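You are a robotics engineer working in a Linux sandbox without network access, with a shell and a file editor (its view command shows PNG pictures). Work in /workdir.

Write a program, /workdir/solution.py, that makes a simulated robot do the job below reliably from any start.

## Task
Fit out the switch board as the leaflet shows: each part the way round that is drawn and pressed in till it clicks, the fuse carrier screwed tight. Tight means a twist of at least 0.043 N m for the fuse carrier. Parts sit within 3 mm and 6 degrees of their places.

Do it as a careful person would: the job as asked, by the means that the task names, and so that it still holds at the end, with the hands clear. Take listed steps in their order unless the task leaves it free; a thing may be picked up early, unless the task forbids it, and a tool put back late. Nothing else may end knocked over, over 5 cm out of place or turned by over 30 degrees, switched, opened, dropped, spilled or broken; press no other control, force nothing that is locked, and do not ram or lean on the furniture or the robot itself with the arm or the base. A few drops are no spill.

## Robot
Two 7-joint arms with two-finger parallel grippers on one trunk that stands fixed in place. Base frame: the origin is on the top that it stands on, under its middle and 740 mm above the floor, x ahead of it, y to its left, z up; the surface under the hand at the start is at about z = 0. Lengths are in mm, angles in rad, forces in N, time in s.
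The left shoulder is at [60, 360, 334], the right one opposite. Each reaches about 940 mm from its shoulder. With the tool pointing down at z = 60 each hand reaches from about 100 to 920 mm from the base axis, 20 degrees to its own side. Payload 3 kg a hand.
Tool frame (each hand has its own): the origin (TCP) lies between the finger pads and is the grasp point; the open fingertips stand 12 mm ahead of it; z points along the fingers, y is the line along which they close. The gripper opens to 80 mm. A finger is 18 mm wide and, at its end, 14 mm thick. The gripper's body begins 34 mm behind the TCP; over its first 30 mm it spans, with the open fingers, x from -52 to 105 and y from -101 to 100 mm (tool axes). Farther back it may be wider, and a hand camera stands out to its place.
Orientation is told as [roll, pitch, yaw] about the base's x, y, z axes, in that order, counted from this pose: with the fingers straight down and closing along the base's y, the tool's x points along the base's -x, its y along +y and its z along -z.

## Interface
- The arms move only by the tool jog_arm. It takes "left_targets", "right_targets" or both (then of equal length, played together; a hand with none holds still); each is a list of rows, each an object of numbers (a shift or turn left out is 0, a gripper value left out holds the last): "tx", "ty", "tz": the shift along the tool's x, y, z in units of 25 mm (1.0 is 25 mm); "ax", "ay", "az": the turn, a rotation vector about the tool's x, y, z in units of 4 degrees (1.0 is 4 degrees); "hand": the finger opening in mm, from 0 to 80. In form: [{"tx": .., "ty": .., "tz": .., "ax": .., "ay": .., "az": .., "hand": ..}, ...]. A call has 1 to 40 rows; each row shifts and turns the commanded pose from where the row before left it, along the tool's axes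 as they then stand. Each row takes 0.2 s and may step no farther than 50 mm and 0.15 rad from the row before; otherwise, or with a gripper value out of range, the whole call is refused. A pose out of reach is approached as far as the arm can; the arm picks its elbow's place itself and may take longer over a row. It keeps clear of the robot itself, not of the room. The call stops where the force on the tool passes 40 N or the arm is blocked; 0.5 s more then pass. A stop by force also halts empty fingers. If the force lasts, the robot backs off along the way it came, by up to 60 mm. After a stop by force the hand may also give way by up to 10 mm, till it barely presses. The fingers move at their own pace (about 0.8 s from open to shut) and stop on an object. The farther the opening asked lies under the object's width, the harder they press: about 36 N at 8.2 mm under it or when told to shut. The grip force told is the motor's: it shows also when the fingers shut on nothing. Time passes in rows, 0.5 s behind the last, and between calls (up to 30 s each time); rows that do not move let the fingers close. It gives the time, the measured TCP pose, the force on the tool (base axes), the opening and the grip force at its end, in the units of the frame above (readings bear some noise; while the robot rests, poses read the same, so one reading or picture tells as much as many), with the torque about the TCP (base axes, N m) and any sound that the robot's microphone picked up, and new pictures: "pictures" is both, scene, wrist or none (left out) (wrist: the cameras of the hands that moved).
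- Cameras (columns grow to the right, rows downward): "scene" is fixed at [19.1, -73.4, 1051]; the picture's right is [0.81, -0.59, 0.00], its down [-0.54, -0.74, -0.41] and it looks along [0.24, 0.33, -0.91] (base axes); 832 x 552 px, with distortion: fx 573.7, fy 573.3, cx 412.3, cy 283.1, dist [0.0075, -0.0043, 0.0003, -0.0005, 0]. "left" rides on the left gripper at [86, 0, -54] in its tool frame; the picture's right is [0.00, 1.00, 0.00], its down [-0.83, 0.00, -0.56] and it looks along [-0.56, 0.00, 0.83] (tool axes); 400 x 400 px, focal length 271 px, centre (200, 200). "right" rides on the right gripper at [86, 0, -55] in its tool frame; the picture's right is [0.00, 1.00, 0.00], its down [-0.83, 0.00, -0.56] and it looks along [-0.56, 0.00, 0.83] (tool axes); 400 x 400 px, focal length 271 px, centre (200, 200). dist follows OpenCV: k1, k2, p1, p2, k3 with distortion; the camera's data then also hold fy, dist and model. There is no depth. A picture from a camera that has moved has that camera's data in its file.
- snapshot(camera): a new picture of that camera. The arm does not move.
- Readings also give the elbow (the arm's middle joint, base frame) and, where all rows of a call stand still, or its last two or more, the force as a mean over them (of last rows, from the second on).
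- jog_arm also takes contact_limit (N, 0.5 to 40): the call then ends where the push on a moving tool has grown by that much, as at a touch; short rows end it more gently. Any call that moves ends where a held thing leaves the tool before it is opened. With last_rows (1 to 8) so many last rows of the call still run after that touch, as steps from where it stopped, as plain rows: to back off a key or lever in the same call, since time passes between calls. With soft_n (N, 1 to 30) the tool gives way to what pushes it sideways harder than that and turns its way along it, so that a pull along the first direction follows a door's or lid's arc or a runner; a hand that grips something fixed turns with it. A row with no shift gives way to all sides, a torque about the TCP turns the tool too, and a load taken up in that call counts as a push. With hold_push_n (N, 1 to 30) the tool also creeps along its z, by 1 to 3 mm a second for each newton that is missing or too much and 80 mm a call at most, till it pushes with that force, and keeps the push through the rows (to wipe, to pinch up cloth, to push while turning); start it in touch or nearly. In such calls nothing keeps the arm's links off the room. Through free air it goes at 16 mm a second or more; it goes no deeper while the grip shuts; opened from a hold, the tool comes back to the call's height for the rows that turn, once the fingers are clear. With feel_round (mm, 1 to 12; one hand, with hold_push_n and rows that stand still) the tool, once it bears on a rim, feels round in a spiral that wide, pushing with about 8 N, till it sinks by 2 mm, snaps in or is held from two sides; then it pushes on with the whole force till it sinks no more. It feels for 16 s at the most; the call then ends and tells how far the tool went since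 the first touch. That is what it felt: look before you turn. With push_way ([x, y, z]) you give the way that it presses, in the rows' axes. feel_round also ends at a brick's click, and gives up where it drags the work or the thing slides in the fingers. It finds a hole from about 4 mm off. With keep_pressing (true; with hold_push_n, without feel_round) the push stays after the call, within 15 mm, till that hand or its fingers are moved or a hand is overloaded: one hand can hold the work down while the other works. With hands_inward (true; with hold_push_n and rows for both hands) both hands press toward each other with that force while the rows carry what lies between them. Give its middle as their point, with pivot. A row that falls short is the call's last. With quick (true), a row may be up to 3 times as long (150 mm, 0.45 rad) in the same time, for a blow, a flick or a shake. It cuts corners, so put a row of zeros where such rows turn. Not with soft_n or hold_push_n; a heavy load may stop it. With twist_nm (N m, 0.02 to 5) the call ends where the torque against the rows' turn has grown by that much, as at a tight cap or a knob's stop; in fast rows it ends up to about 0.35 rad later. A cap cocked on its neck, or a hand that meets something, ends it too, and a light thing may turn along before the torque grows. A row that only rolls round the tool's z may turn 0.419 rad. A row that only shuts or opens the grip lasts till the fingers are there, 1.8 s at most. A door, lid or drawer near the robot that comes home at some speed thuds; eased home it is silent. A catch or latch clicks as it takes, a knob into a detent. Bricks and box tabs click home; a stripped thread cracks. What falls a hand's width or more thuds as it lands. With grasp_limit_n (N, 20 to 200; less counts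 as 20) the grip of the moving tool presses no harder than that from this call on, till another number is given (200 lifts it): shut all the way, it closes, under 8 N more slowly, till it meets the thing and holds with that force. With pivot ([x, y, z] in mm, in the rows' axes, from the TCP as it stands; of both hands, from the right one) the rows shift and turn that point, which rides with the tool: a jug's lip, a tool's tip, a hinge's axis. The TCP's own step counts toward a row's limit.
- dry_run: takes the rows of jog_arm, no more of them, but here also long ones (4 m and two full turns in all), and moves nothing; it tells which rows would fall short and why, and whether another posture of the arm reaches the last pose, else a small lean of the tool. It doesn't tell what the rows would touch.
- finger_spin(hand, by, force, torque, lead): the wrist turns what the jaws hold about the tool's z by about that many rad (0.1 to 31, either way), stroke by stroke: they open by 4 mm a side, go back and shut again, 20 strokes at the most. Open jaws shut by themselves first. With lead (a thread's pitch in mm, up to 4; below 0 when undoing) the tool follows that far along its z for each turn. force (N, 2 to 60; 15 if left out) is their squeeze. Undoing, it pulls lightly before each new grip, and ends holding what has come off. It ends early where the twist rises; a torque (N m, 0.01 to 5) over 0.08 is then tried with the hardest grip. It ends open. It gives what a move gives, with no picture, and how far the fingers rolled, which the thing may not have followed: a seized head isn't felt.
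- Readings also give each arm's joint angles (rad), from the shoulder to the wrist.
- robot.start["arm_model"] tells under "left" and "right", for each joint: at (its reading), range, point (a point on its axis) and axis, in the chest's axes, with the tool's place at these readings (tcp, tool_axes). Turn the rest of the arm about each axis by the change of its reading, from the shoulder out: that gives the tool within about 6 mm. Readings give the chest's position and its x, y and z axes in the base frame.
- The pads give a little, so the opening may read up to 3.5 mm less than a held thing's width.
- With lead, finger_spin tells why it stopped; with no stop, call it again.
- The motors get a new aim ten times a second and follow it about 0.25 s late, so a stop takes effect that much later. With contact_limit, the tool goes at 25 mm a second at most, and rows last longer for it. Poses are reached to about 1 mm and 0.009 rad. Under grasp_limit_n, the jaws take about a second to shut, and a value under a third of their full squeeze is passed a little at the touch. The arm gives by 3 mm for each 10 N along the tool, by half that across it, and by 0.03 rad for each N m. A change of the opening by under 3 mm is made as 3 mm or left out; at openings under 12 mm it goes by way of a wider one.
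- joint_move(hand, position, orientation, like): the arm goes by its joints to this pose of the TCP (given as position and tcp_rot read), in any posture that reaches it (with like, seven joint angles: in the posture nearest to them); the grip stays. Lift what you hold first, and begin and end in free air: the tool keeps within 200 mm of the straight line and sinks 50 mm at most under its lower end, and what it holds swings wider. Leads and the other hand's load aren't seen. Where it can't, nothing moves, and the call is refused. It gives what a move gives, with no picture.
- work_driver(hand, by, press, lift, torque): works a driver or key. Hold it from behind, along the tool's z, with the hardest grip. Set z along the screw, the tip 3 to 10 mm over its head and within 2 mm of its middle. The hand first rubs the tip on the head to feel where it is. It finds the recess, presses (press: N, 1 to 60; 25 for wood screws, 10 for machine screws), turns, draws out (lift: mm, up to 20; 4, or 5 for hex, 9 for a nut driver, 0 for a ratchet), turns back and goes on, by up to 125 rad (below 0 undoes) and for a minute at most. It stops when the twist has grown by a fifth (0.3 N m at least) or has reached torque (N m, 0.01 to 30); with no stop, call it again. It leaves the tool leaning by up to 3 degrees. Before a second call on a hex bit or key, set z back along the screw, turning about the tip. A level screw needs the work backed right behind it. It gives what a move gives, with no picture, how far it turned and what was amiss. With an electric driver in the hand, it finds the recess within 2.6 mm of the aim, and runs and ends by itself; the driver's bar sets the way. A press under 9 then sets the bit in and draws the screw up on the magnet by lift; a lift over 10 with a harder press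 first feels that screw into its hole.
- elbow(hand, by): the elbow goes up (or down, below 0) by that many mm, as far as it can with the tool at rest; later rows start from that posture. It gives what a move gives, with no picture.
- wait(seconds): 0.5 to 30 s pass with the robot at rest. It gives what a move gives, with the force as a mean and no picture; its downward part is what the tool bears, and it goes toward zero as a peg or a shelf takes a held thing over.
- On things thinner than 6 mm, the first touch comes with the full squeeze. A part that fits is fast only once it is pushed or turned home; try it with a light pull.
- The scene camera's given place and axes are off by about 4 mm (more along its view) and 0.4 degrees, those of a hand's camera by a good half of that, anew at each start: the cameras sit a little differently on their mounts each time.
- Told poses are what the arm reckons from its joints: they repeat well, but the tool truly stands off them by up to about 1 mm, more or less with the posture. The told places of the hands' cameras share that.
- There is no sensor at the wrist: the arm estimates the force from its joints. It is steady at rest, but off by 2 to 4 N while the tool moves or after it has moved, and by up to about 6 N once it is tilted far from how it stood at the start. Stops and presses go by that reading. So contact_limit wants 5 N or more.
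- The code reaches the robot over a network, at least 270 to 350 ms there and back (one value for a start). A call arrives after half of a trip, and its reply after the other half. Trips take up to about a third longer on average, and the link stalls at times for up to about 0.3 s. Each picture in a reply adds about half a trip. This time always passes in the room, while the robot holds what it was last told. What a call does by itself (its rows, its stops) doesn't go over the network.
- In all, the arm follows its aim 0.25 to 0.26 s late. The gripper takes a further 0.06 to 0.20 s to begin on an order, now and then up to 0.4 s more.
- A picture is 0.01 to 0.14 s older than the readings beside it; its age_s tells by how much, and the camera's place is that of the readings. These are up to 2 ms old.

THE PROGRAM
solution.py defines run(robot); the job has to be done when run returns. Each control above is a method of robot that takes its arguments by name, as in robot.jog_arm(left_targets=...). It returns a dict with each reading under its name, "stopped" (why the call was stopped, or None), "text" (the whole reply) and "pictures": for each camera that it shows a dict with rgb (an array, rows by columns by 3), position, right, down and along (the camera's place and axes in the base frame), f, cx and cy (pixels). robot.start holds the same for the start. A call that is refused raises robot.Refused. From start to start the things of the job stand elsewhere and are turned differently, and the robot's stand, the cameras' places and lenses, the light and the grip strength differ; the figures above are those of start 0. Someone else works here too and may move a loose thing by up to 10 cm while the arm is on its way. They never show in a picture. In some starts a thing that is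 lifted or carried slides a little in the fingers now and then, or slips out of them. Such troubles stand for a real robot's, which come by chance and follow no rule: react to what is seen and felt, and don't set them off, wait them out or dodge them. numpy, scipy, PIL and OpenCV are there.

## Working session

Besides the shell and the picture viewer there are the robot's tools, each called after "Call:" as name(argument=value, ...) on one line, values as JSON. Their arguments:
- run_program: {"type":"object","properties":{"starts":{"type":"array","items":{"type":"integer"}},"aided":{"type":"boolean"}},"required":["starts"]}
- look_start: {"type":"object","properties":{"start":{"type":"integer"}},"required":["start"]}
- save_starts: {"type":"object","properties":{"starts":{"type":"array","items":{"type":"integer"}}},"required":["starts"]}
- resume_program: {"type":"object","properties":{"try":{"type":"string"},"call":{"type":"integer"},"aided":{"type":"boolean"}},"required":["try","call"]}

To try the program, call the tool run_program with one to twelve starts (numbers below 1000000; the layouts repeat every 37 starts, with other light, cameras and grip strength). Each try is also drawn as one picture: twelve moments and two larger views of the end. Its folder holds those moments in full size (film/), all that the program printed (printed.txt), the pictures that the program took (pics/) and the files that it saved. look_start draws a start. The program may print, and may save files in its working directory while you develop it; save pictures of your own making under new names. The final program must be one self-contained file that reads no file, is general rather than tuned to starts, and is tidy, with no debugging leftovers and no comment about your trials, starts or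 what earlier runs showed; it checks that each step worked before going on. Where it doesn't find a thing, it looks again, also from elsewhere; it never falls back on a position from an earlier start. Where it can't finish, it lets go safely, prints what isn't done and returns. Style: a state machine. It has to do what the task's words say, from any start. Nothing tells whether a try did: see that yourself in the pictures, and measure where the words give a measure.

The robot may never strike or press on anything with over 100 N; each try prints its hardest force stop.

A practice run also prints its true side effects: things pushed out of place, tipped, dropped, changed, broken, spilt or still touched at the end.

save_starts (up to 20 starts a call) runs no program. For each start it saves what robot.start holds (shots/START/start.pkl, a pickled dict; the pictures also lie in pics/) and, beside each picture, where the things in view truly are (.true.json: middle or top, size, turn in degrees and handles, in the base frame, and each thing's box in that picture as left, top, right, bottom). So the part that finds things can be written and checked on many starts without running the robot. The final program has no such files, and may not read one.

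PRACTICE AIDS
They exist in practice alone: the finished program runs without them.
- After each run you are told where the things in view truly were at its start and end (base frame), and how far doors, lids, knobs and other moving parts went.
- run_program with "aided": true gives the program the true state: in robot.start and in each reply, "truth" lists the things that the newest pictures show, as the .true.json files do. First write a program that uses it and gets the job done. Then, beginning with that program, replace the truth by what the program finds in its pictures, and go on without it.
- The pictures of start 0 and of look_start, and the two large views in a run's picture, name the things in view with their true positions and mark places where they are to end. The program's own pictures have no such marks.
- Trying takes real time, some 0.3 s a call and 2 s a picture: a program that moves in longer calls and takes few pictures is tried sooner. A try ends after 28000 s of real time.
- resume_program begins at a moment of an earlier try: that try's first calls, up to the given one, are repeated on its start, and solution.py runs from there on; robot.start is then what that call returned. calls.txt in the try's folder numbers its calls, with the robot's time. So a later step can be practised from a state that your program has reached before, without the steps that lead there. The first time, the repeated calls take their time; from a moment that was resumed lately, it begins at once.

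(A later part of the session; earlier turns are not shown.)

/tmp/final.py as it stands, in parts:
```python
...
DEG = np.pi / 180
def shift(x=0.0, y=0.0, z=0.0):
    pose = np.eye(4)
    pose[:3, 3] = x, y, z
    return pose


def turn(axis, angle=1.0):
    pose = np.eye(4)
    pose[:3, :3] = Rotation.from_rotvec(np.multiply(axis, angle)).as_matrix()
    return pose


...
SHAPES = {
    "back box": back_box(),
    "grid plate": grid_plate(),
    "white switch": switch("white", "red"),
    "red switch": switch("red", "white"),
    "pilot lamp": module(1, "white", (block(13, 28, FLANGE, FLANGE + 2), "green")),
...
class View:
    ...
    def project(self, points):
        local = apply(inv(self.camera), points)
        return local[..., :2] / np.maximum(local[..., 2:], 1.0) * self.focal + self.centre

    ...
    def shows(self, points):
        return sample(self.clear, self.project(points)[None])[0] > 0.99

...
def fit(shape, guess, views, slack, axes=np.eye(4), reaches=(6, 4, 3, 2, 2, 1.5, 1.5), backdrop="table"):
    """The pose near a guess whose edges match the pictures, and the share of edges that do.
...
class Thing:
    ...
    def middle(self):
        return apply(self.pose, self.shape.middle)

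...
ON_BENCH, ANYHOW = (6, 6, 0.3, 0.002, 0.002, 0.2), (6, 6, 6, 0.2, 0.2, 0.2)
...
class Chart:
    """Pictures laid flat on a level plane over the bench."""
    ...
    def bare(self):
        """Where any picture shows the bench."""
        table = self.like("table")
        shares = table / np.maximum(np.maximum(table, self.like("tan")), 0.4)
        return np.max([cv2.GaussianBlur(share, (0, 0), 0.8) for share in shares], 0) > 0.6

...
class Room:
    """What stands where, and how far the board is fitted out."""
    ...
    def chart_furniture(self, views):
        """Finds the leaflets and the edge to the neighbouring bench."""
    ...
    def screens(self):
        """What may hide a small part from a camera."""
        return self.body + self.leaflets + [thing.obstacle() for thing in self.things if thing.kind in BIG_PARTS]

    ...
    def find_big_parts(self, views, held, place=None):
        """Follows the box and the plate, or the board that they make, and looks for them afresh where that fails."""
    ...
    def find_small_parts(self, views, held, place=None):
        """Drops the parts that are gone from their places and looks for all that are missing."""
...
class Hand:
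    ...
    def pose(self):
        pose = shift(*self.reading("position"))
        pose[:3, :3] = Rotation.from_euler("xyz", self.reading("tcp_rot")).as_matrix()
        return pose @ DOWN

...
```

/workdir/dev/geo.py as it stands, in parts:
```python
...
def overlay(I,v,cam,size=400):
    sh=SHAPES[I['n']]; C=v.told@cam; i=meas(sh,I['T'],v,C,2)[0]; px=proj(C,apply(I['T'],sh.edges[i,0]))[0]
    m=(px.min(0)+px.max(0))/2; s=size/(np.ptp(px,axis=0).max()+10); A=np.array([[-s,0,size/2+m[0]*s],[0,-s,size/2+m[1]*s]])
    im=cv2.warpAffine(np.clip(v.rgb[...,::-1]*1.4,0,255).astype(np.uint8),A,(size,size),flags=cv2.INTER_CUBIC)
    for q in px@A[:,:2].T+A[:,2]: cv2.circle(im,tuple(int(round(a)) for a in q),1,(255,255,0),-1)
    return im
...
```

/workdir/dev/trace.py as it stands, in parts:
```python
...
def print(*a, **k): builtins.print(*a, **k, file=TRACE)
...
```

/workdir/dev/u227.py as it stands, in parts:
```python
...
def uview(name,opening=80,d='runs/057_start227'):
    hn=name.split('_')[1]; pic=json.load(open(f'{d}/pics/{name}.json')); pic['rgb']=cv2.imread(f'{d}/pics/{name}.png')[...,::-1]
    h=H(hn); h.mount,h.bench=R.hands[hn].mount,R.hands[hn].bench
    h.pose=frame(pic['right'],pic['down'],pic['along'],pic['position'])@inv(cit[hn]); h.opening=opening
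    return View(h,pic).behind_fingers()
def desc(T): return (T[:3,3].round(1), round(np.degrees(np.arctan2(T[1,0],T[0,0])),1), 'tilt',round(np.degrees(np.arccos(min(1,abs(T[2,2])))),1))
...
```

```bash
cd /workdir && cat > /tmp/t.py <<'EOF'
__name__='x'
exec(open('dev/u227.py').read())
sh=SHAPES['back box']
ims=[]
for grp in ['134_right 136_right 138_right','226_right 228_right 230_right']:
    vs=[uview(n) for n in grp.split()]
    res=[]
    for dx in (-15,0,15):
      for dy in (-15,0,15):
        for yaw in (45,135):
            T,s=fit(sh,shift(351+dx,51+dy)@turn(Z,yaw*DEG),vs,ON_BENCH,reaches=(12,8,6,4,3,2,1.5,1.5)); res.append((s,T))
    res.sort(key=lambda r:-r[0])
    for s,T in res[:6]: print(grp,round(s,2),desc(T))
    ims.append(np.hstack([overlay(sh,res[0][1],v,400) for v in vs]))
    print([desc(v.tool) for v in vs])
cv2.imwrite('/tmp/a.png',np.vstack(ims)[...,::-1])
EOF
python3 /tmp/t.py
```

```text
134_right 136_right 138_right 0.21 (array([348.9,  49.3,   1.5]), np.float64(138.2), 'tilt', np.float64(0.0))
134_right 136_right 138_right 0.2 (array([332.9,  48.9,  -0. ]), np.float64(48.5), 'tilt', np.float64(0.1))
134_right 136_right 138_right 0.2 (array([339.3,  57.1,   0.4]), np.float64(137.3), 'tilt', np.float64(0.1))
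134_right 136_right 138_right 0.16 (array([351.3,  70. ,   0.6]), np.float64(48.5), 'tilt', np.float64(0.1))
134_right 136_right 138_right 0.16 (array([360.5,  37.4,   0.7]), np.float64(137.1), 'tilt', np.float64(0.0))
134_right 136_right 138_right 0.16 (array([349. ,  55.1,   0.3]), np.float64(136.5), 'tilt', np.float64(0.0))
[(array([360.7, 109.4, 178.7]), np.float64(90.1), 'tilt', np.float64(20.1)), (array([361.6, -21.5, 178.9]), np.float64(-90.1), 'tilt', np.float64(20.4)), (array([417.4,  11.5, 178.4]), np.float64(-30.0), 'tilt', np.float64(20.0))]
226_right 228_right 230_right 0.26 (array([349.9,  51.9,   1.2]), np.float64(137.4), 'tilt', np.float64(0.1))
226_right 228_right 230_right 0.22 (array([349.5,  36.2,   0.6]), np.float64(47.9), 'tilt', np.float64(0.1))
226_right 228_right 230_right 0.21 (array([334. ,  49.4,  -0.4]), np.float64(47.8), 'tilt', np.float64(0.1))
226_right 228_right 230_right 0.2 (array([332.4,  67.8,   0.4]), np.float64(137.6), 'tilt', np.float64(0.1))
226_right 228_right 230_right 0.19 (array([346.7,  50.2,   0.5]), np.float64(135.0), 'tilt', np.float64(0.1))
226_right 228_right 230_right 0.19 (array([364.5,  38.4,   0.6]), np.float64(137.5), 'tilt', np.float64(0.0))
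[(array([351.4, -14.4, 178.9]), np.float64(-89.9), 'tilt', np.float64(20.2)), (array([416.6,  51.3, 178.8]), np.float64(0.1), 'tilt', np.float64(20.3)), (array([350.7, 115.9, 178.5]), np.float64(90.1), 'tilt', np.float64(20.2))]
```

View /tmp/a.png

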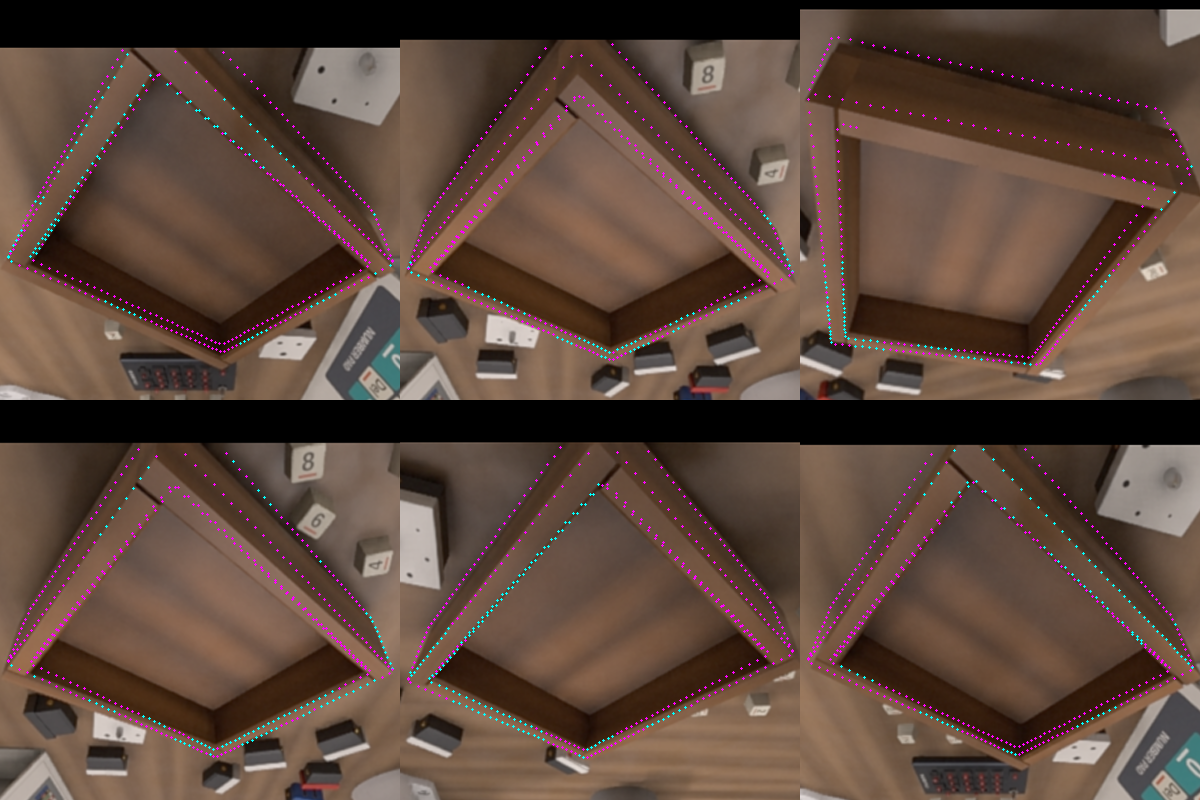

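```bash
cd /workdir && cat > /tmp/t.py <<'EOF'
__name__='x'
exec(open('dev/u227.py').read())
sh=SHAPES['back box']
ims=[]
for grp in ['134_right 136_right 138_right','226_right 228_right 230_right']:
    vs=[uview(n) for n in grp.split()]
    res=[]
    for dx in (-10,10):
      for dy in (-10,10):
       for dz in (-10,0,10):
        for yaw in (45,135):
            T,s=fit(sh,shift(351+dx,51+dy,dz)@turn(Z,yaw*DEG),vs,(20,20,20,.3,.3,.3),reaches=(14,12,10,8,6,4,3,2,1.5,1.5)); res.append((s,T))
    res.sort(key=lambda r:-r[0])
    for s,T in res[:6]: print(grp,round(s,2),desc(T),T[:3,2])
    ims.append(np.hstack([overlay(sh,res[0][1],v,400) for v in vs]))
cv2.imwrite('/tmp/a.png',np.vstack(ims)[...,::-1])
EOF
python3 /tmp/t.py
```

```text
134_right 136_right 138_right 0.71 (array([348. ,  45.9,   9.1]), np.float64(138.0), 'tilt', np.float64(4.8)) [0.02 0.08 1.  ]
134_right 136_right 138_right 0.46 (array([356.3,  38.5,   9.8]), np.float64(138.0), 'tilt', np.float64(4.7)) [0.02 0.08 1.  ]
134_right 136_right 138_right 0.45 (array([349.2,  45.1,   7. ]), np.float64(137.9), 'tilt', np.float64(5.8)) [0.   0.1  0.99]
134_right 136_right 138_right 0.45 (array([349.2,  45.1,   7. ]), np.float64(137.9), 'tilt', np.float64(5.8)) [0.   0.1  0.99]
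134_right 136_right 138_right 0.39 (array([358.4,  36.7,  10.1]), np.float64(138.0), 'tilt', np.float64(4.5)) [0.02 0.08 1.  ]
134_right 136_right 138_right 0.37 (array([348.1,  46.4,   6.9]), np.float64(137.2), 'tilt', np.float64(6.7)) [-0.01  0.12  0.99]
226_right 228_right 230_right 0.47 (array([361.2,  41.7,   8.7]), np.float64(138.6), 'tilt', np.float64(3.8)) [-0.02  0.06  1.  ]
226_right 228_right 230_right 0.47 (array([361.2,  41.7,   8.7]), np.float64(138.6), 'tilt', np.float64(3.8)) [-0.02  0.06  1.  ]
226_right 228_right 230_right 0.44 (array([353.8,  47.2,   6.4]), np.float64(138.8), 'tilt', np.float64(5.5)) [-0.04  0.09  1.  ]
226_right 228_right 230_right 0.44 (array([353.8,  47.2,   6.4]), np.float64(138.8), 'tilt', np.float64(5.6)) [-0.04  0.09  1.  ]
226_right 228_right 230_right 0.39 (array([345.7,  54.1,   4.3]), np.float64(139.2), 'tilt', np.float64(6.6)) [-0.06  0.1   0.99]
226_right 228_right 230_right 0.38 (array([345.7,  54.1,   4.3]), np.float64(139.2), 'tilt', np.float64(6.6)) [-0.06  0.1   0.99]
```

View /tmp/a.png

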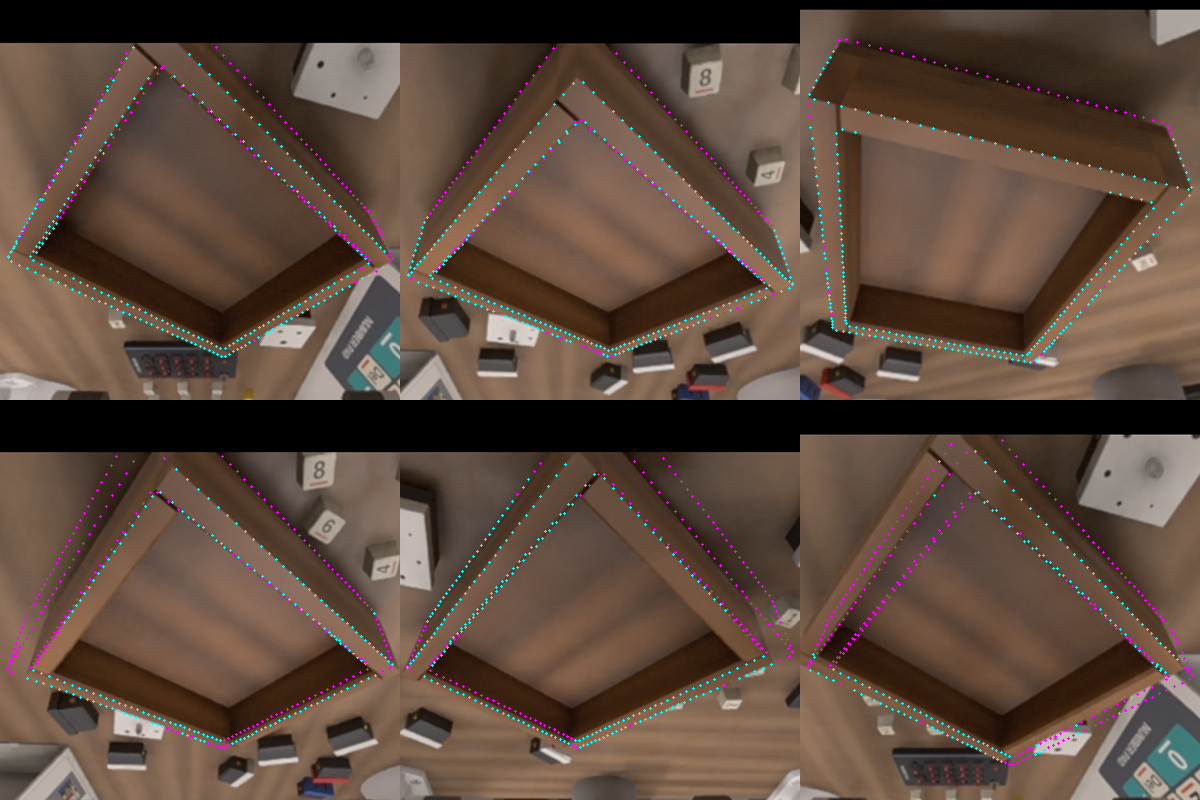

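```bash
cd /workdir && cat runs/058_start227/trace.txt | cut -c1-260 | head -40; cat dev/surv.py; cat src/40_plan.py
```

```text
#0 0s RISE grid plate
#2 3s SURVEY grid plate
   things back box 356,442; grid plate 402,686; fan regulator 422,153; socket 570,83; fuse stand 262,685; fuse holder 490,163; white switch 457,255; white switch 201,209; white switch 298,108; pilot lamp 324,300; charging port 205,364; red switch 197,298; whit
   way 3.2 white switch [458. 256.  10.] right SET_DOWN tilt 0 w 40.0 cpu 22.2
#27 60s FETCH grid plate
   #33 follow white switch True [ 0.62 -0.82  0.62  0.63] [-0.39 -1.02  0.59] 0.8 [('white switch', [0.5, 0.1, 0.0], -94.0, 86)]
   #35 follow white switch True [ 0.68 -0.74  0.69  0.6 ] [ 0.11 -0.23  0.02] 0.2 [('white switch', [0.4, 0.3, 0.0], -94.0, 86)]
#38 115s SET_DOWN grid plate
   #40 grip [0.87] [-1.4   0.79  1.87] [ 0.19 -1.37  0.89]
   way 2.8 back box [356. 443.  25.] right SET_DOWN tilt 0 w 12.0 cpu 24.2
#44 128s FETCH grid plate
   #47 follow back box True [0.9] [ 0.33 -1.59  0.31] 0.2 [('wooden back box', [0.3, -0.0, -0.2], -87.0, 0)]
   #49 follow back box True [0.81] [-0.21  0.06 -0.01] 0.0 [('wooden back box', [0.5, -0.1, -0.1], -87.0, 0)]
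#52 166s SET_DOWN grid plate
   way 4.4 socket [571.  83.  16.] right SET_DOWN tilt 24 w 48.0 cpu 11.1
#57 187s FETCH grid plate
   #60 follow socket True [ 0.79 -0.91  0.79  0.48] [ 0.43 -0.59 -0.04] 0.1 [('socket module', [-0.3, 0.2, -0.0], 173.0, 0)]
   #62 follow socket True [ 0.82 -0.84  0.6   0.82] [ 0.14 -0.1  -0.06] 0.1 [('socket module', [-0.4, 0.3, 0.0], 173.0, 0)]
#65 213s SET_DOWN grid plate
   #67 grip [0.83 0.83 0.02] [-1.   -0.52  0.67] [-0.18 -1.04 -0.12]
   #69 jog_arm stopped in row 5 (right hand): the force on the tool changed by as much as was asked; the  {} F [-1.7, 2.2, 0.2] w 45.2
   way 3.1 pilot lamp [324. 301.  11.] right SET_DOWN tilt 8 w 48.0 cpu 13.0
#71 226s FETCH grid plate
   #74 follow pilot lamp True [ 0.81 -0.84  0.77  0.81] [ 0.13 -1.06  0.32] 0.2 [('pilot lamp', [-0.4, -0.6, 0.1], -27.0, 86)]
   #76 follow pilot lamp True [ 0.7  -0.32  0.65  0.7 ] [ 0.14 -0.01 -0.01] 0.1 [('pilot lamp', [-0.6, -0.6, 0.1], -27.0, 86)]
#79 253s SET_DOWN grid plate
   #82 grip [0.68] [-0.51 -0.21  1.04] [-0.01  0.07 -0.01]
   #84 jog_arm stopped in row 5 (right hand): the force on the tool changed by as much as was asked; the  {} F [-1.1, 0.7, -0.4] w 45.2
   way 1.0 grid plate [402. 686.   8.] left INSERT tilt 0 w 33.6 cpu 13.9
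#86 268s FETCH grid plate
   #90 follow grid plate True [0.82] [ 0.47 -0.25 -0.4 ] 0.3 [('grid plate', [0.1, -0.1, 0.1], -72.0, 0)]
   #92 follow grid plate True [0.72] [ 0.02 -0.07 -0.13] 0.1 [('grid plate', [0.1, -0.0, 0.2], -72.0, 0)]
#95 299s INSERT grid plate
   #98 grip [0.84] [-0.91 -0.16  0.74] [-0.09 -0.27  0.12]
   #98 follow back box True [0.64] [-0.48  2.13 -0.22] 0.1 [('wooden back box', [0.3, -0.3, 0.2], -90.0, 0)]
   #100 grip [0.87] [ 0.81  0.4  -0.75] [-0.02  0.06  0.  ]
   #102 jog_arm stopped in row 4 (left hand): the force on the tool changed by as much as was asked; the c {} F [2.2, 1.4, 2.5] w 33.0
   entered [-0.05  0.71  1.18  0.    0.   -0.  ]
   #106 jog_arm None {'heard': 'snap'} F [-2.9, -0.3, 22.3] w 33.3
   pressed [ 0.35 -0.3  -0.02  0.    0.   -0.  ] snap
"""offline survey test: surv.py run-prefixes [-v]"""
exec(open('dev/data.py').read())
import time
def survey_of(R):
    ns=[n for n in sorted(R.looks)]; first=[]
    for n in ns:
        if R.looks[n]['state']!='SURVEY': break
        first.append(n)
    return [R.view(n) for n in first]
def fresh(vs):
    room=Room([(60,360,334),(60,-360,334)],(0,0,1100))
    room.find_big_parts(vs,[]); room.chart_furniture(vs); room.clutter=room.find_small_parts(vs,[]); return room
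def test(name):
    R=Run(name); vs=survey_of(R); t0=time.time(); room=fresh(vs); T={}
    for v in vs:
        for t in v.rec['truth'] or []: T[t['name'],tuple(t['centre'])]=t
    out=[]; left=list(SMALL_PARTS)+BIG_PARTS[:2]
    for t in room.things:
        left.remove(t.kind); d,tr=min(((norm(np.array(x['centre'])-t.middle),x) for x in T.values() if NM.get(x['name'],x['name']) in SHAPES),key=lambda a:a[0]); n,P=true_pose(tr)
        ang=np.arccos(np.clip(P[:3,2]@t.pose[:3,2],-1,1))/DEG
        if d>25: out.append('GHOST? %s %s'%(t.kind,t.middle[:2].round()))
        elif n!=t.kind: out.append('%s IS %s'%(t.kind,n))
        elif d>4.5 or ang>12: out.append('%s off %.0f %.0f'%(t.kind,d,ang))
    feet=[(l.pose@shift(-l.half[0],0,l.half[2]))[:2,3] for l in room.leaflets[1:]]
    se=[min((f-(np.array(x['centre'][:2])-(96,0)) for f in feet),key=norm).round().tolist() for x in T.values() if x['name'] in('leaflet','key chart')]
    caps=[x['centre'] for x in T.values() if x['name']=='key cap' and x['centre'][1]>-420]
    miss=sum(min(o.distance(np.array(c)) for o in room.clutter)>3 for c in caps)
    print(name,'%.0fs'%(time.time()-t0),'sheets',len(feet),se,'caps missed %d/%d'%(miss,len(caps)),'clutter',len(room.clutter),out,'MISSING %s'%left if left else '')
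    return room,vs
if __name__=='__main__':
    for a in sys.argv[1:]:
        for d in sorted(glob.glob(f'runs/{a}*')): test(d.split('/')[-1])
# ----------------------------------------------------------------------------
# The leaflet's steps, and the grips that serve them
# ----------------------------------------------------------------------------

class Step:
    """One part and its seat, in the frame of the box."""

    def __init__(self, kind, column=0.0, row=0.0, height=0.0, depth=BODY, turns=1):
        self.kind, self.depth = kind, depth
        self.seats = [shift(column * PITCH, row * ROW, DECK + height) @ turn(Z, 2 * np.pi * k / turns)
                      for k in range(turns)]


STEPS = [Step("grid plate", depth=RIM, turns=2),
         *[Step("white switch", column, 1) for column in (-2.5, -1.5, -0.5, 0.5)],
         Step("fan regulator", 2, 1),
         Step("socket", -2, -1),
         Step("red switch", -0.5, -1),
         Step("pilot lamp", 0.5, -1, turns=2),
         Step("fuse holder", 1.5, -1),
         Step("charging port", 2.5, -1, turns=2),
         Step("fuse carrier", 1.5, -1, height=FLANGE + 1.5, depth=21.5, turns=12),
         Step("knob", 2, 1, height=FLANGE + 1, depth=10.0, turns=12)]


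def board(steps):
    """The shape of the box with the parts of these steps on it."""
    solids = list(SHAPES["back box"].solids)
    for step in steps:
        hidden = -PLATE_THICK if step.kind == "grid plate" else 0
        solids += [(apply(step.seats[0], points), paint) for points, paint in SHAPES[step.kind].solids
                   if points[:, 2].max() > hidden]
    return Shape(solids, spacing=3.0)


class Way(collections.namedtuple("Way", "cost thing hand grip width posture purpose goal spare",
                                 defaults=[None] * 7 + [()])):
    """How a thing is to be taken, what is done with it next, where it may go and what space it must leave free."""

    def __lt__(self, other):
        return self.cost < other.cost

    def __bool__(self):
        return bool(np.isfinite(self.cost))


NO_WAY = Way(np.inf)
DEAD_END = 30.0
HOVER = 70.0
SPARE = 14.0
CAP, KNOB = 16.0, 27.0
BAR = 2 * ROW - SLOT
TILTS = (0, -8, 8, -16, 16, -24, 24, -31, 33, 43, 53)
EDGE_GRIPS = [(0.33, 18, -35), (0.4, 18, -35), (-0.33, 11, 55), (0.47, 18, -35), (-0.33, 7, 58)]  # offset, depth, tilt
MEETINGS = [shift(x, y, z) for z in (130, 180) for x in (420, 380, 340) for y in (0, -70, 90)]


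def front_grips(kind):
    """The part's poses in the tool frame with which it can be fitted, and its width there."""
    if kind == "grid plate":
        return [inv(shift(s * PITCH / 2, 0, -1.5) @ turn(Z, yaw) @ DOWN) for s in (-1, 1) for yaw in (0, np.pi)], BAR
    if kind == "knob":
        return [inv(shift(z=14) @ turn(Z, yaw * DEG) @ DOWN) for yaw in range(0, 360, 30)], KNOB
    if kind == "fuse carrier":
        return [inv(shift(z=18) @ turn(Z, yaw * DEG) @ DOWN) for yaw in range(0, 360, 30)], CAP
    return [inv(shift(z=12.5) @ turn(Z, yaw) @ DOWN) for yaw in (0, np.pi)], FLANGE_LENGTH


def extent(shape, axis):
    return abs(axis) @ (shape.high - shape.low)


def from_above(point, closing, tilt=0.0, tips=2.0):
    """The tool's pose that closes along a level line over a point, with its fingertips at a given height."""
    closing = unit(closing * (1, 1, 0))
    height = tips + FINGERTIP * np.cos(tilt) + 9 * abs(np.sin(tilt))
    return frame(np.cross(closing, -Z), closing, -Z, (*point[:2], height)) @ turn(Y, tilt)


def side_grip(kind, pose):
    """For a part that lies on its side: the grip that leaves its face to the other hand, and its width there.

    The pads reach well past the top and the end of a module's body, so that no edge of theirs meets one of its own.
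    """
    closing = np.cross(Z, pose[:3, 2])
    if kind == "fuse carrier":
        return inv(from_above(apply(pose, (0, 0, -3)), closing)) @ pose, CAP
    across = abs(closing @ pose[:3, 0]) > 0.7
    width = extent(SHAPES[kind], X) - 3 if across else BODY_LENGTH
    point = apply(pose, (0, 0, -15))
    return inv(from_above(point, closing, tips=point[2] - 4.5)) @ pose, width


def taking_grip(kind, side):
    """The front grip with which the other hand takes a part out of a side grip, and its width there."""
    toward = unit(inv(side)[:3, 2] * (1, 1, 0))
    if kind != "fuse carrier":
        toward = np.round(toward)
    grips, width = front_grips(kind)
    grip = inv(frame(toward, np.cross(-Z, toward), -Z, inv(grips[0])[:3, 3]))
    return grip, width if kind == "fuse carrier" else extent(SHAPES[kind], grip[1, :3])


def heading(thing):
    """The bearing of a module's most level axis, or of a round part's own."""
    axis = abs(thing.pose[2, :3]).argmin() if thing.kind in MODULES else 2
    return np.arctan2(thing.pose[1, axis], thing.pose[0, axis])


def squared(thing, closing):
    """A module's pose once fingers that close along a level line have turned it flat against their pads."""
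    skew = (np.arctan2(closing[1], closing[0]) - heading(thing) + np.pi / 4) % (np.pi / 2) - np.pi / 4
    return shift(*thing.middle) @ turn(Z, skew) @ shift(*-thing.middle) @ thing.pose


def slant(thing, closing):
    """The angle by which fingers that close along a line meet a small part's faces askew."""
    cosines = np.minimum(abs(closing @ thing.pose[:3, :3]), 1)
    return np.arccos(cosines.max() if thing.kind in MODULES else max(cosines[2], min(norm(cosines[:2]), 1)))


def carrying_grips(thing, done):
    """(doubt, grip, width) for carrying a thing to another place, the least doubtful first."""
    if thing.kind == "board" and done > 3:
        return [(0, grip @ inv(STEPS[3].seats[0]), FLANGE_LENGTH) for grip in front_grips(STEPS[3].kind)[0]]
    if thing.kind in ("grid plate", "board"):
        return [(0, grip @ shift(z=-DECK * (thing.kind == "board")), BAR) for grip in front_grips("grid plate")[0]]
    if thing.kind == "back box":
        return [(0, inv(turn(Z, k * np.pi / 2) @ shift((PLATE_SIZE[k % 2] - WALL) / 2, 0, BOX_HEIGHT - 8)
                        @ turn(Z, yaw * DEG) @ DOWN), WALL) for k in range(4) for yaw in (-90, 90)]
    pose, grips = thing.pose, []
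    bulk, corners = apply(pose, thing.shape.bulk), apply(pose, thing.shape.corners)
    usual = list(itertools.product((0, -0.25, 0.25), (18, 11, 7)[:2 + thing.askew], TILTS, [0]))
    last_resorts = [(*grip, DEAD_END + 0.6 * rank) for rank, grip in enumerate(EDGE_GRIPS)]
    for yaw in range(0, 360, 5):
        closing, beside = turn(Z, heading(thing) + yaw * DEG)[:3, :2].T
        span, breadth = corners @ closing, bulk @ beside
        skew = np.interp(slant(thing, closing) / DEG, (7, 15, 45), (0, 2.5, 3))
        for offset, depth, tilt, doubt in last_resorts if yaw % 15 else usual + last_resorts:
            point = (closing * (span.min() + np.ptp(span) / 2)
                     + beside * (breadth.min() + np.ptp(breadth) * (0.5 + offset)))
            tool = from_above(point, closing, tilt * DEG, max(bulk[:, 2].max() - depth, 2))
            doubt += skew + abs(tilt) / 50 + 2 * abs(offset) + (18 - depth) / 12
            grips.append((doubt, inv(tool) @ pose, 4 * np.ceil(np.ptp(span) / 4)))
    return sorted(grips, key=lambda grip: grip[0])


def wrong_way_up(kind, pose):
    return pose[2, 2] < (0.9 if kind == "knob" else -0.5)


def rests_for(thing):
    """How a thing may be laid down: as it lies or, if it lies the wrong way up, tipped so far that it topples on."""
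    pose = thing.pose
    if thing.kind in BIG_PARTS:
        return [np.eye(4)]
    tipped = [turn(turn(Z, heading(thing) + yaw * DEG)[:3, 0], 70 * DEG) @ pose for yaw in range(0, 360, 90)]
    return [pose] + [rest for rest in tipped if wrong_way_up(thing.kind, pose) and rest[2, 2] > pose[2, 2] + 0.4]


def approach(tool):
    """The short path to a grasp or a seat."""
    return [tool @ shift(z=-HOVER), tool @ shift(z=-HOVER / 3), tool]


class Planner:
    """Weighs which thing is taken next, by which hand and how, and where it goes."""

    def __init__(self, room, hands):
        self.room, self.hands = room, hands

    def grasp_costs(self, hand, thing, poses, grips, width):
        """Costs and postures for taking a thing from poses, or leaving it there; more where the camera can't see it."""
        paths = np.reshape([approach(pose @ inv(grip)) for pose, grip in zip(poses, grips)], (-1, 3, 4, 4))
        costs, postures = hand.reach(paths, hand_balls(min(width + SPARE, OPEN)), ignore=[thing])
        if thing.kind in SMALL_PARTS and len(paths):
            middles = np.array([apply(pose, thing.shape.middle) for pose in poses])
            costs += 0.7 * self.room.base.obstacle().hides(middles[:, None], (paths[:, :2] @ CAMERA)[..., :3, 3]).sum(1)
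        return costs, postures

    def seating(self, hand, step, grip):
        """Cost, posture and seat for fitting a part that is held so."""
        balls = np.vstack([hand_balls(54), load_balls(SHAPES[step.kind], grip)])
        paths = [approach(self.room.base.pose @ seat @ inv(grip)) for seat in step.seats]
        costs, postures = hand.reach(paths, balls, self.room.things)
        costs[1:] += 0.5 * (len(step.seats) == 2 and step.kind != "grid plate")
        return costs.min(), postures[costs.argmin()], step.seats[costs.argmin()]

    def meeting(self, giver, side, taking):
        """Cost, postures and the part's pose for a handover, both hands leaning to their own sides."""
        lean = turn(Z, -giver.side * np.pi / 2) @ DOWN @ turn(Y, -45 * DEG) @ side
        poses = [place @ lean for place in MEETINGS]
        given, giving = giver.reach([[pose @ inv(side), pose @ inv(side) @ shift(z=-HOVER)] for pose in poses],
                                    hand_balls(OPEN), wanted=25)
        taken, postures = giver.partner.reach([approach(pose @ inv(taking)) for pose in poses],
                                              hand_balls(OPEN), wanted=25)
        costs = given + taken + [pose[2, 3] / 200 + sum(
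            thing.obstacle().distance(pose[:3, 3] * (1, 1, 0) + 30 * Z) < 50
            for thing in self.room.things if thing.kind in BIG_PARTS) for pose in poses]
        best = costs.argmin()
        return costs[best], giving[best], postures[best], poses[best]

    def direct(self, step, thing, poses):
        """For each pose of a part, the best way to its seat."""
        best = [NO_WAY] * len(poses)
        if wrong_way_up(thing.kind, poses[0]) or thing.askew and thing.kind in SMALL_PARTS:
            return best
        for hand in self.hands:
            if poses[0][2, 2] > 0.9:
                (grips, width), purpose = front_grips(thing.kind), State.INSERT
                ways = [(grip, self.seating(hand, step, grip)[0]) for grip in grips]
            else:
                (grip, width), purpose = side_grip(thing.kind, poses[0]), State.HAND_OVER
                taking, _ = taking_grip(thing.kind, grip)
                ways = [(grip, min(self.seating(hand.partner, step, taking)[0], 4.0)
                         + (4 if abs(taking[1, 1]) < 0.9 and thing.kind != "fuse carrier" else 0))]
            for grip, later in ways:
                if np.isfinite(later):
                    costs, postures = self.grasp_costs(hand, thing, poses, [grip] * len(poses), width)
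                    best = [min(old, Way(cost + later, thing, hand, grip, width, posture, purpose))
                            for old, cost, posture in zip(best, costs, postures)]
        return best

    def pickups(self, thing, rest=None):
        """The best ways to lift a thing from where it lies, if asked so that it can be laid down another way."""
        ways, grips, balls = [], carrying_grips(thing, self.room.done), hand_balls(OPEN)
        if rest is not None and thing.kind in SMALL_PARTS:
            tools = rested(thing.shape, rest, (0, 0)) @ inv([grip for _, grip, _ in grips])
            grips = list(itertools.compress(grips, clearance(placed(tools, balls), balls[:, 3], []) > 0))
        for start in range(0, len(grips), 130):
            if ways and min(ways).cost < grips[start][0] + 0.6:
                break
            some = sorted(grips[start:start + 130], key=lambda grip: grip[2])
            for width, group in itertools.groupby(some, key=lambda grip: grip[2]):
                doubts, alike, _ = zip(*group)
                for hand in self.hands:
                    costs, postures = self.grasp_costs(hand, thing, [thing.pose] * len(alike), alike, width)
                    ways += [Way(cost, thing, hand, grip, width, posture, State.SET_DOWN)
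                             for cost, grip, posture in zip(costs + doubts, alike, postures) if np.isfinite(cost)]
        return sorted(ways)[:6]

    def free_poses(self, thing, rest, obstacles):
        """Poses on the bench with the most room round them, those between the arms first."""
        cell = 10
        xs, ys = np.arange(100, 620, cell), np.arange(-340, self.room.edge, cell)
        points = np.stack(np.broadcast_arrays(xs[:, None], ys, 10.0), -1)
        room = np.float32(np.min([obstacle.distance(points) for obstacle in obstacles], 0))
        points = points[(points[..., 0] > 190) & (points[..., 0] < 520)]
        poses = []
        for yaw in range(0, 360, 45 if thing.kind in BIG_PARTS else 30):
            pose = rested(thing.shape, turn(Z, yaw * DEG) @ rest, (0, 0))
            outline = points[:, None] + apply(pose, load_balls(thing.shape, np.eye(4))[:, :3])
            free = sample(room, (outline[..., 1::-1] - (ys[0], xs[0])) / cell).min(1) - 14
            merit = np.where(free > 4, np.minimum(free, 60) - 0.08 * norm(points - (370, 40, 10)), -np.inf)
            for _ in range(6):
                if np.isfinite(merit.max()):
                    place = points[merit.argmax()]
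                    poses.append(shift(*place[:2]) @ pose)
                    merit[norm(points - place) < 60] = -np.inf
        return poses

    def plate_costs(self):
        """For each hand, how awkward it is to take the plate: where it lies, or where the other hand can put it."""
        plate = next((thing for thing in self.room.things if thing.kind == "grid plate"), None)
        if plate is None:
            return np.zeros(len(self.hands))
        grips = front_grips(plate.kind)[0]
        places = [plate.pose, *self.free_poses(plate, plate.pose, self.room.obstacles([plate]))]
        poses = np.repeat(places, len(grips), 0)
        costs = np.array([self.grasp_costs(hand, plate, poses, itertools.cycle(grips), BAR)[0] for hand in self.hands])
        costs = costs.reshape(len(self.hands), -1, len(grips)).min(2)
        return np.minimum(np.minimum(costs[:, 0], 1 + costs.max(0).min()), 8) / 2

    def board_costs(self, poses):
        """How awkward the work is with the box at each of these poses, also if it gets shifted a little."""
        poses = np.array(poses)
        costs = self.seat_costs(poses)
        for offset in 8 * np.array([X, -X, Y, -Y]):
            left = costs < 4
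            if left.any():
                costs[left] = np.clip(self.seat_costs(shift(*offset) @ poses[left]), costs[left], 4)
        return costs

    def seat_costs(self, poses):
        """How awkward the seats are to reach and the carrier to turn, with the box at each of these poses."""
        balls, spin = hand_balls(CAP + 8), np.array(STEPS[-2].seats) @ inv(front_grips("fuse carrier")[0][0])
        free = clearance(placed(poses[:, None] @ spin, balls), balls[:, 3], self.room.leaflets).min(1)
        worst = np.where(free > 8, 0.0, np.inf)
        for step in self.room.steps:
            grips, left = front_grips(step.kind)[0][:4], np.isfinite(worst)
            paths = [approach(raised(pose, 5) @ step.seats[0] @ inv(grip)) for pose in poses[left] for grip in grips]
            costs = np.array([hand.reach(paths, hand_balls(54), self.room.things)[0] for hand in self.hands])
            if step.kind == "grid plate":
                costs += self.plate_costs()[:, None]
            worst[left] = np.maximum(worst[left], costs.min(0).reshape(-1, len(grips)).min(1))
        return worst

    def loose_parts(self):
        return [thing for thing in self.room.things if thing.kind in SMALL_PARTS and thing.kind != "fuse stand"]

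    def in_the_way(self, pose):
        """The loose parts that lie where the box would stand at this pose."""
        site = Obstacle.between(SHAPES["back box"].low, SHAPES["back box"].high, pose=pose)
        return [part for part in self.loose_parts() if site.distance(part.obstacle().corners()).min() < 8]

    def destinations(self, thing, rest, spare):
        """Poses at which a thing may be left, and what each costs from there on; a lifted box keeps to its goal."""
        room = self.room
        poses = self.free_poses(thing, rest, room.obstacles([thing]) + list(spare))
        if thing is room.base:
            if thing in room.things:
                poses += self.free_poses(thing, rest, room.obstacles([thing] + self.loose_parts()) + list(spare))
            elif not self.in_the_way(rest):
                poses.append(rest)
            extra = [0.7 * len(self.in_the_way(pose)) - 2 * (pose is rest) for pose in poses]
            return poses, self.board_costs(poses) + extra if poses else []
        if wrong_way_up(thing.kind, rest) or thing.askew:
            return poses, np.full(len(poses), 14 - 10 * max(rest[2, 2], -0.95) * wrong_way_up(thing.kind, rest))
        step = next(step for step in room.steps if step.kind == thing.kind)
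        return poses, np.minimum([way.cost for way in self.direct(step, thing, poses)], DEAD_END) if poses else []

    def detour(self, thing, spare=()):
        """The best way to carry a thing to a better place, or to turn it over."""
        ways = [NO_WAY]
        for rest in rests_for(thing):
            starts = self.pickups(thing, rest)
            poses, later = self.destinations(thing, rest, spare) if starts else ([], [])
            for way in starts if poses else []:
                costs = self.grasp_costs(way.hand, thing, poses, [way.grip] * len(poses), way.width)[0] + later
                ways.append(way._replace(cost=way.cost + 1 + costs.min(), goal=poses[costs.argmin()], spare=spare))
        return min(ways)

    def rescue(self):
        """The way to lay a thing on the bench that has fallen on something else; the plate is fitted from there."""
        return min([self.detour(thing) for thing in self.room.things if thing.askew and thing.kind != "grid plate"],
                   default=NO_WAY)

    def move_board(self):
        """The way to carry the board to a better place, or first a part that lies there."""
        way = self.detour(self.room.base)
        if not way:
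            return self.make_room(self.room.base)
        spare = [Obstacle.between((-100, -90, 0), (100, 90, 60), 10, way.goal)]
        return min([self.detour(part, spare) for part in self.in_the_way(way.goal)], default=way)

    def make_room(self, thing):
        """The way to carry off a neighbour that keeps the hands from a thing, the culprit first if there is one."""
        room, spare = self.room, [Obstacle(shift(*thing.middle), (0, 0, 0), 150)]
        fixed = [thing] + [other for other in room.things if other.kind == "fuse stand"] + [room.base] * (room.done > 1)
        distances = {other: thing.obstacle().distance(other.obstacle().corners()).min() + 200 * (other is room.base)
                     for other in room.things if other not in fixed and other.obstacle().distance(thing.middle) < 160}
        near = sorted(distances, key=distances.get)
        for other in itertools.chain((other for other in near if self.frees(thing, [other])), near):
            way = self.detour(other, spare)
            if way:
                return way
        return NO_WAY

    def frees(self, thing, others, base=None):
        """Whether a thing can be lifted well once others are gone, if given with another shape on the box."""
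        things, shape = self.room.things, self.room.base.shape
        self.room.things, self.room.base.shape = [each for each in things if each not in others], base or shape
        ways = self.pickups(thing)
        self.room.things, self.room.base.shape = things, shape
        return bool(ways) and ways[0].cost < (4 if base is None else 3)

    def preparation(self):
        """While the board is bare: the way to move it if it stands badly, or a part that it would shut in."""
        room, finished = self.room, board(STEPS[:-2])
        if self.board_costs([room.base.pose])[0] > max(3, 2 + self.plate_costs().min()):
            return self.move_board()
        loose = [thing for thing in room.things if thing is not room.base and thing.kind != "fuse stand"]
        for thing in self.loose_parts():
            if room.base.obstacle().distance(thing.middle) < 170 and not self.frees(thing, loose, finished):
                way = self.detour(thing)
                way = way if way.cost < 7 else self.make_room(thing) or way
                if way:
                    return way
        return NO_WAY

    def next_way(self, parts):
        """The best way to bring one of these parts nearer to its seat."""
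        step = self.room.steps[0]
        grips = front_grips(step.kind)[0]
        if np.isinf([self.seating(hand, step, grip)[0] for hand in self.hands for grip in grips]).all():
            return self.move_board()
        way = min(self.direct(step, thing, [thing.pose])[0] for thing in parts)
        if way.cost > 3.5:
            way = min(way, *[self.detour(thing) for thing in parts])
        return way if way.cost < DEAD_END else min(self.make_room(thing) for thing in parts) or way

    def viewpoint(self, place, side):
        """Cost, hand, posture and pose for a free look at a place, if possible from a given side."""
        poses = np.array([shift(*place) @ turn(Z, yaw * DEG) @ DOWN @ turn(Y, tilt * DEG) @ shift(z=-distance)
                          for distance in (190, 240) for tilt in (0, -20) for yaw in range(0, 360, 30)])
        eyes = (poses @ CAMERA)[:, :3, 3]
        extra = norm(eyes - place) / 95
        extra += [5 * any(screen.hides(place[None], eye)[0] for screen in self.room.screens()
                          if screen.distance(place) > 0) for eye in eyes]
        extra -= 3 * unit(eyes - place) @ side
        options = []
        for hand in self.hands:
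            costs, postures = hand.reach(poses[:, None], hand.balls(), wanted=25)
            hindered = hand.load.kind in BIG_PARTS if hand.load else hand.partner.load is not None
            costs += extra + 0.3 * abs(postures - hand.joints).max(1) + (0, 20 if hand.load else 10)[hindered]
            options.append((costs.min(), hand, postures[costs.argmin()], poses[costs.argmin()]))
        return min(options, key=lambda option: option[0])
```

```bash
cd /workdir && cat > /tmp/t.py <<'EOF'
__name__='x'
exec(open('dev/u227.py').read())
names='006_right 009_right 012_right 014_right 018_left 021_left 023_left 026_left 029_left 031_left 035_left'.split()
vs=[uview(n) for n in names]
room=Room([(60,360,334),(60,-360,334)],(0,0,1100))
room.find_big_parts(vs,[]); room.chart_furniture(vs); room.clutter=room.find_small_parts(vs,[])
for t in room.things: print(t.kind,t.middle.round())
for c in room.clutter: print('clutter',c.pose[:2,3].round(),c.half[:2].round())
ch=Chart(vs,10.0,room.screens()); bare=ch.bare()
sl=np.s_[int((200+30)/3):int((560+30)/3), int((-200+500)/3):int((160+500)/3)]
im=np.uint8(bare*200+ch.known*55)[sl]
ims=[cv2.cvtColor(cv2.resize(im,(400,400),interpolation=0),8)]
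for v in vs:
    if v.shows(np.array([[356,5,7.]]))[0]:
        I=np.uint8(v.image).copy(); p=v.project(np.array([[356,5,7.]]))[0]; cv2.circle(I,tuple(int(a) for a in p),20,(0,255,255),1); ims.append(I)
while len(ims)%3: ims.append(0*ims[0])
cv2.imwrite('/tmp/a.png',np.vstack([np.hstack(ims[i:i+3]) for i in range(0,len(ims),3)])[...,::-1])
EOF
python3 /tmp/t.py
```

```text
back box [356. 442.  25.]
grid plate [402. 686.   8.]
fan regulator [422. 153.  21.]
socket [571.  83.  16.]
fuse stand [263. 686.  13.]
fuse holder [490. 164.  11.]
white switch [458. 256.  11.]
pilot lamp [324. 301.  11.]
white switch [202. 210.  11.]
white switch [299. 109.  11.]
red switch [198. 298.  11.]
charging port [205. 365.  11.]
white switch [150.  78.  11.]
knob [204. 465.   8.]
fuse carrier [185. 585.   8.]
clutter [ 252. -432.] [26. 14.]
clutter [ 244. -370.] [10. 10.]
clutter [ 246. -316.] [10.  8.]
clutter [ 312. -210.] [71. 48.]
clutter [ 248. -104.] [8. 6.]
clutter [248. -47.] [8. 6.]
clutter [246.   6.] [6. 8.]
clutter [ 300. -368.] [11.  8.]
clutter [ 300. -316.] [10.  8.]
clutter [ 300. -102.] [6. 5.]
clutter [302. -47.] [5. 6.]
clutter [302.   7.] [5. 6.]
clutter [ 316. -426.] [10. 18.]
clutter [ 357. -370.] [10.  8.]
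clutter [ 356. -312.] [10.  6.]
clutter [356.   6.] [6. 6.]
clutter [ 357. -104.] [8. 5.]
clutter [358. -48.] [6. 6.]
clutter [ 387. -428.] [14. 20.]
clutter [ 406. -340.] [12. 10.]
clutter [613.  80.] [19.  9.]
```

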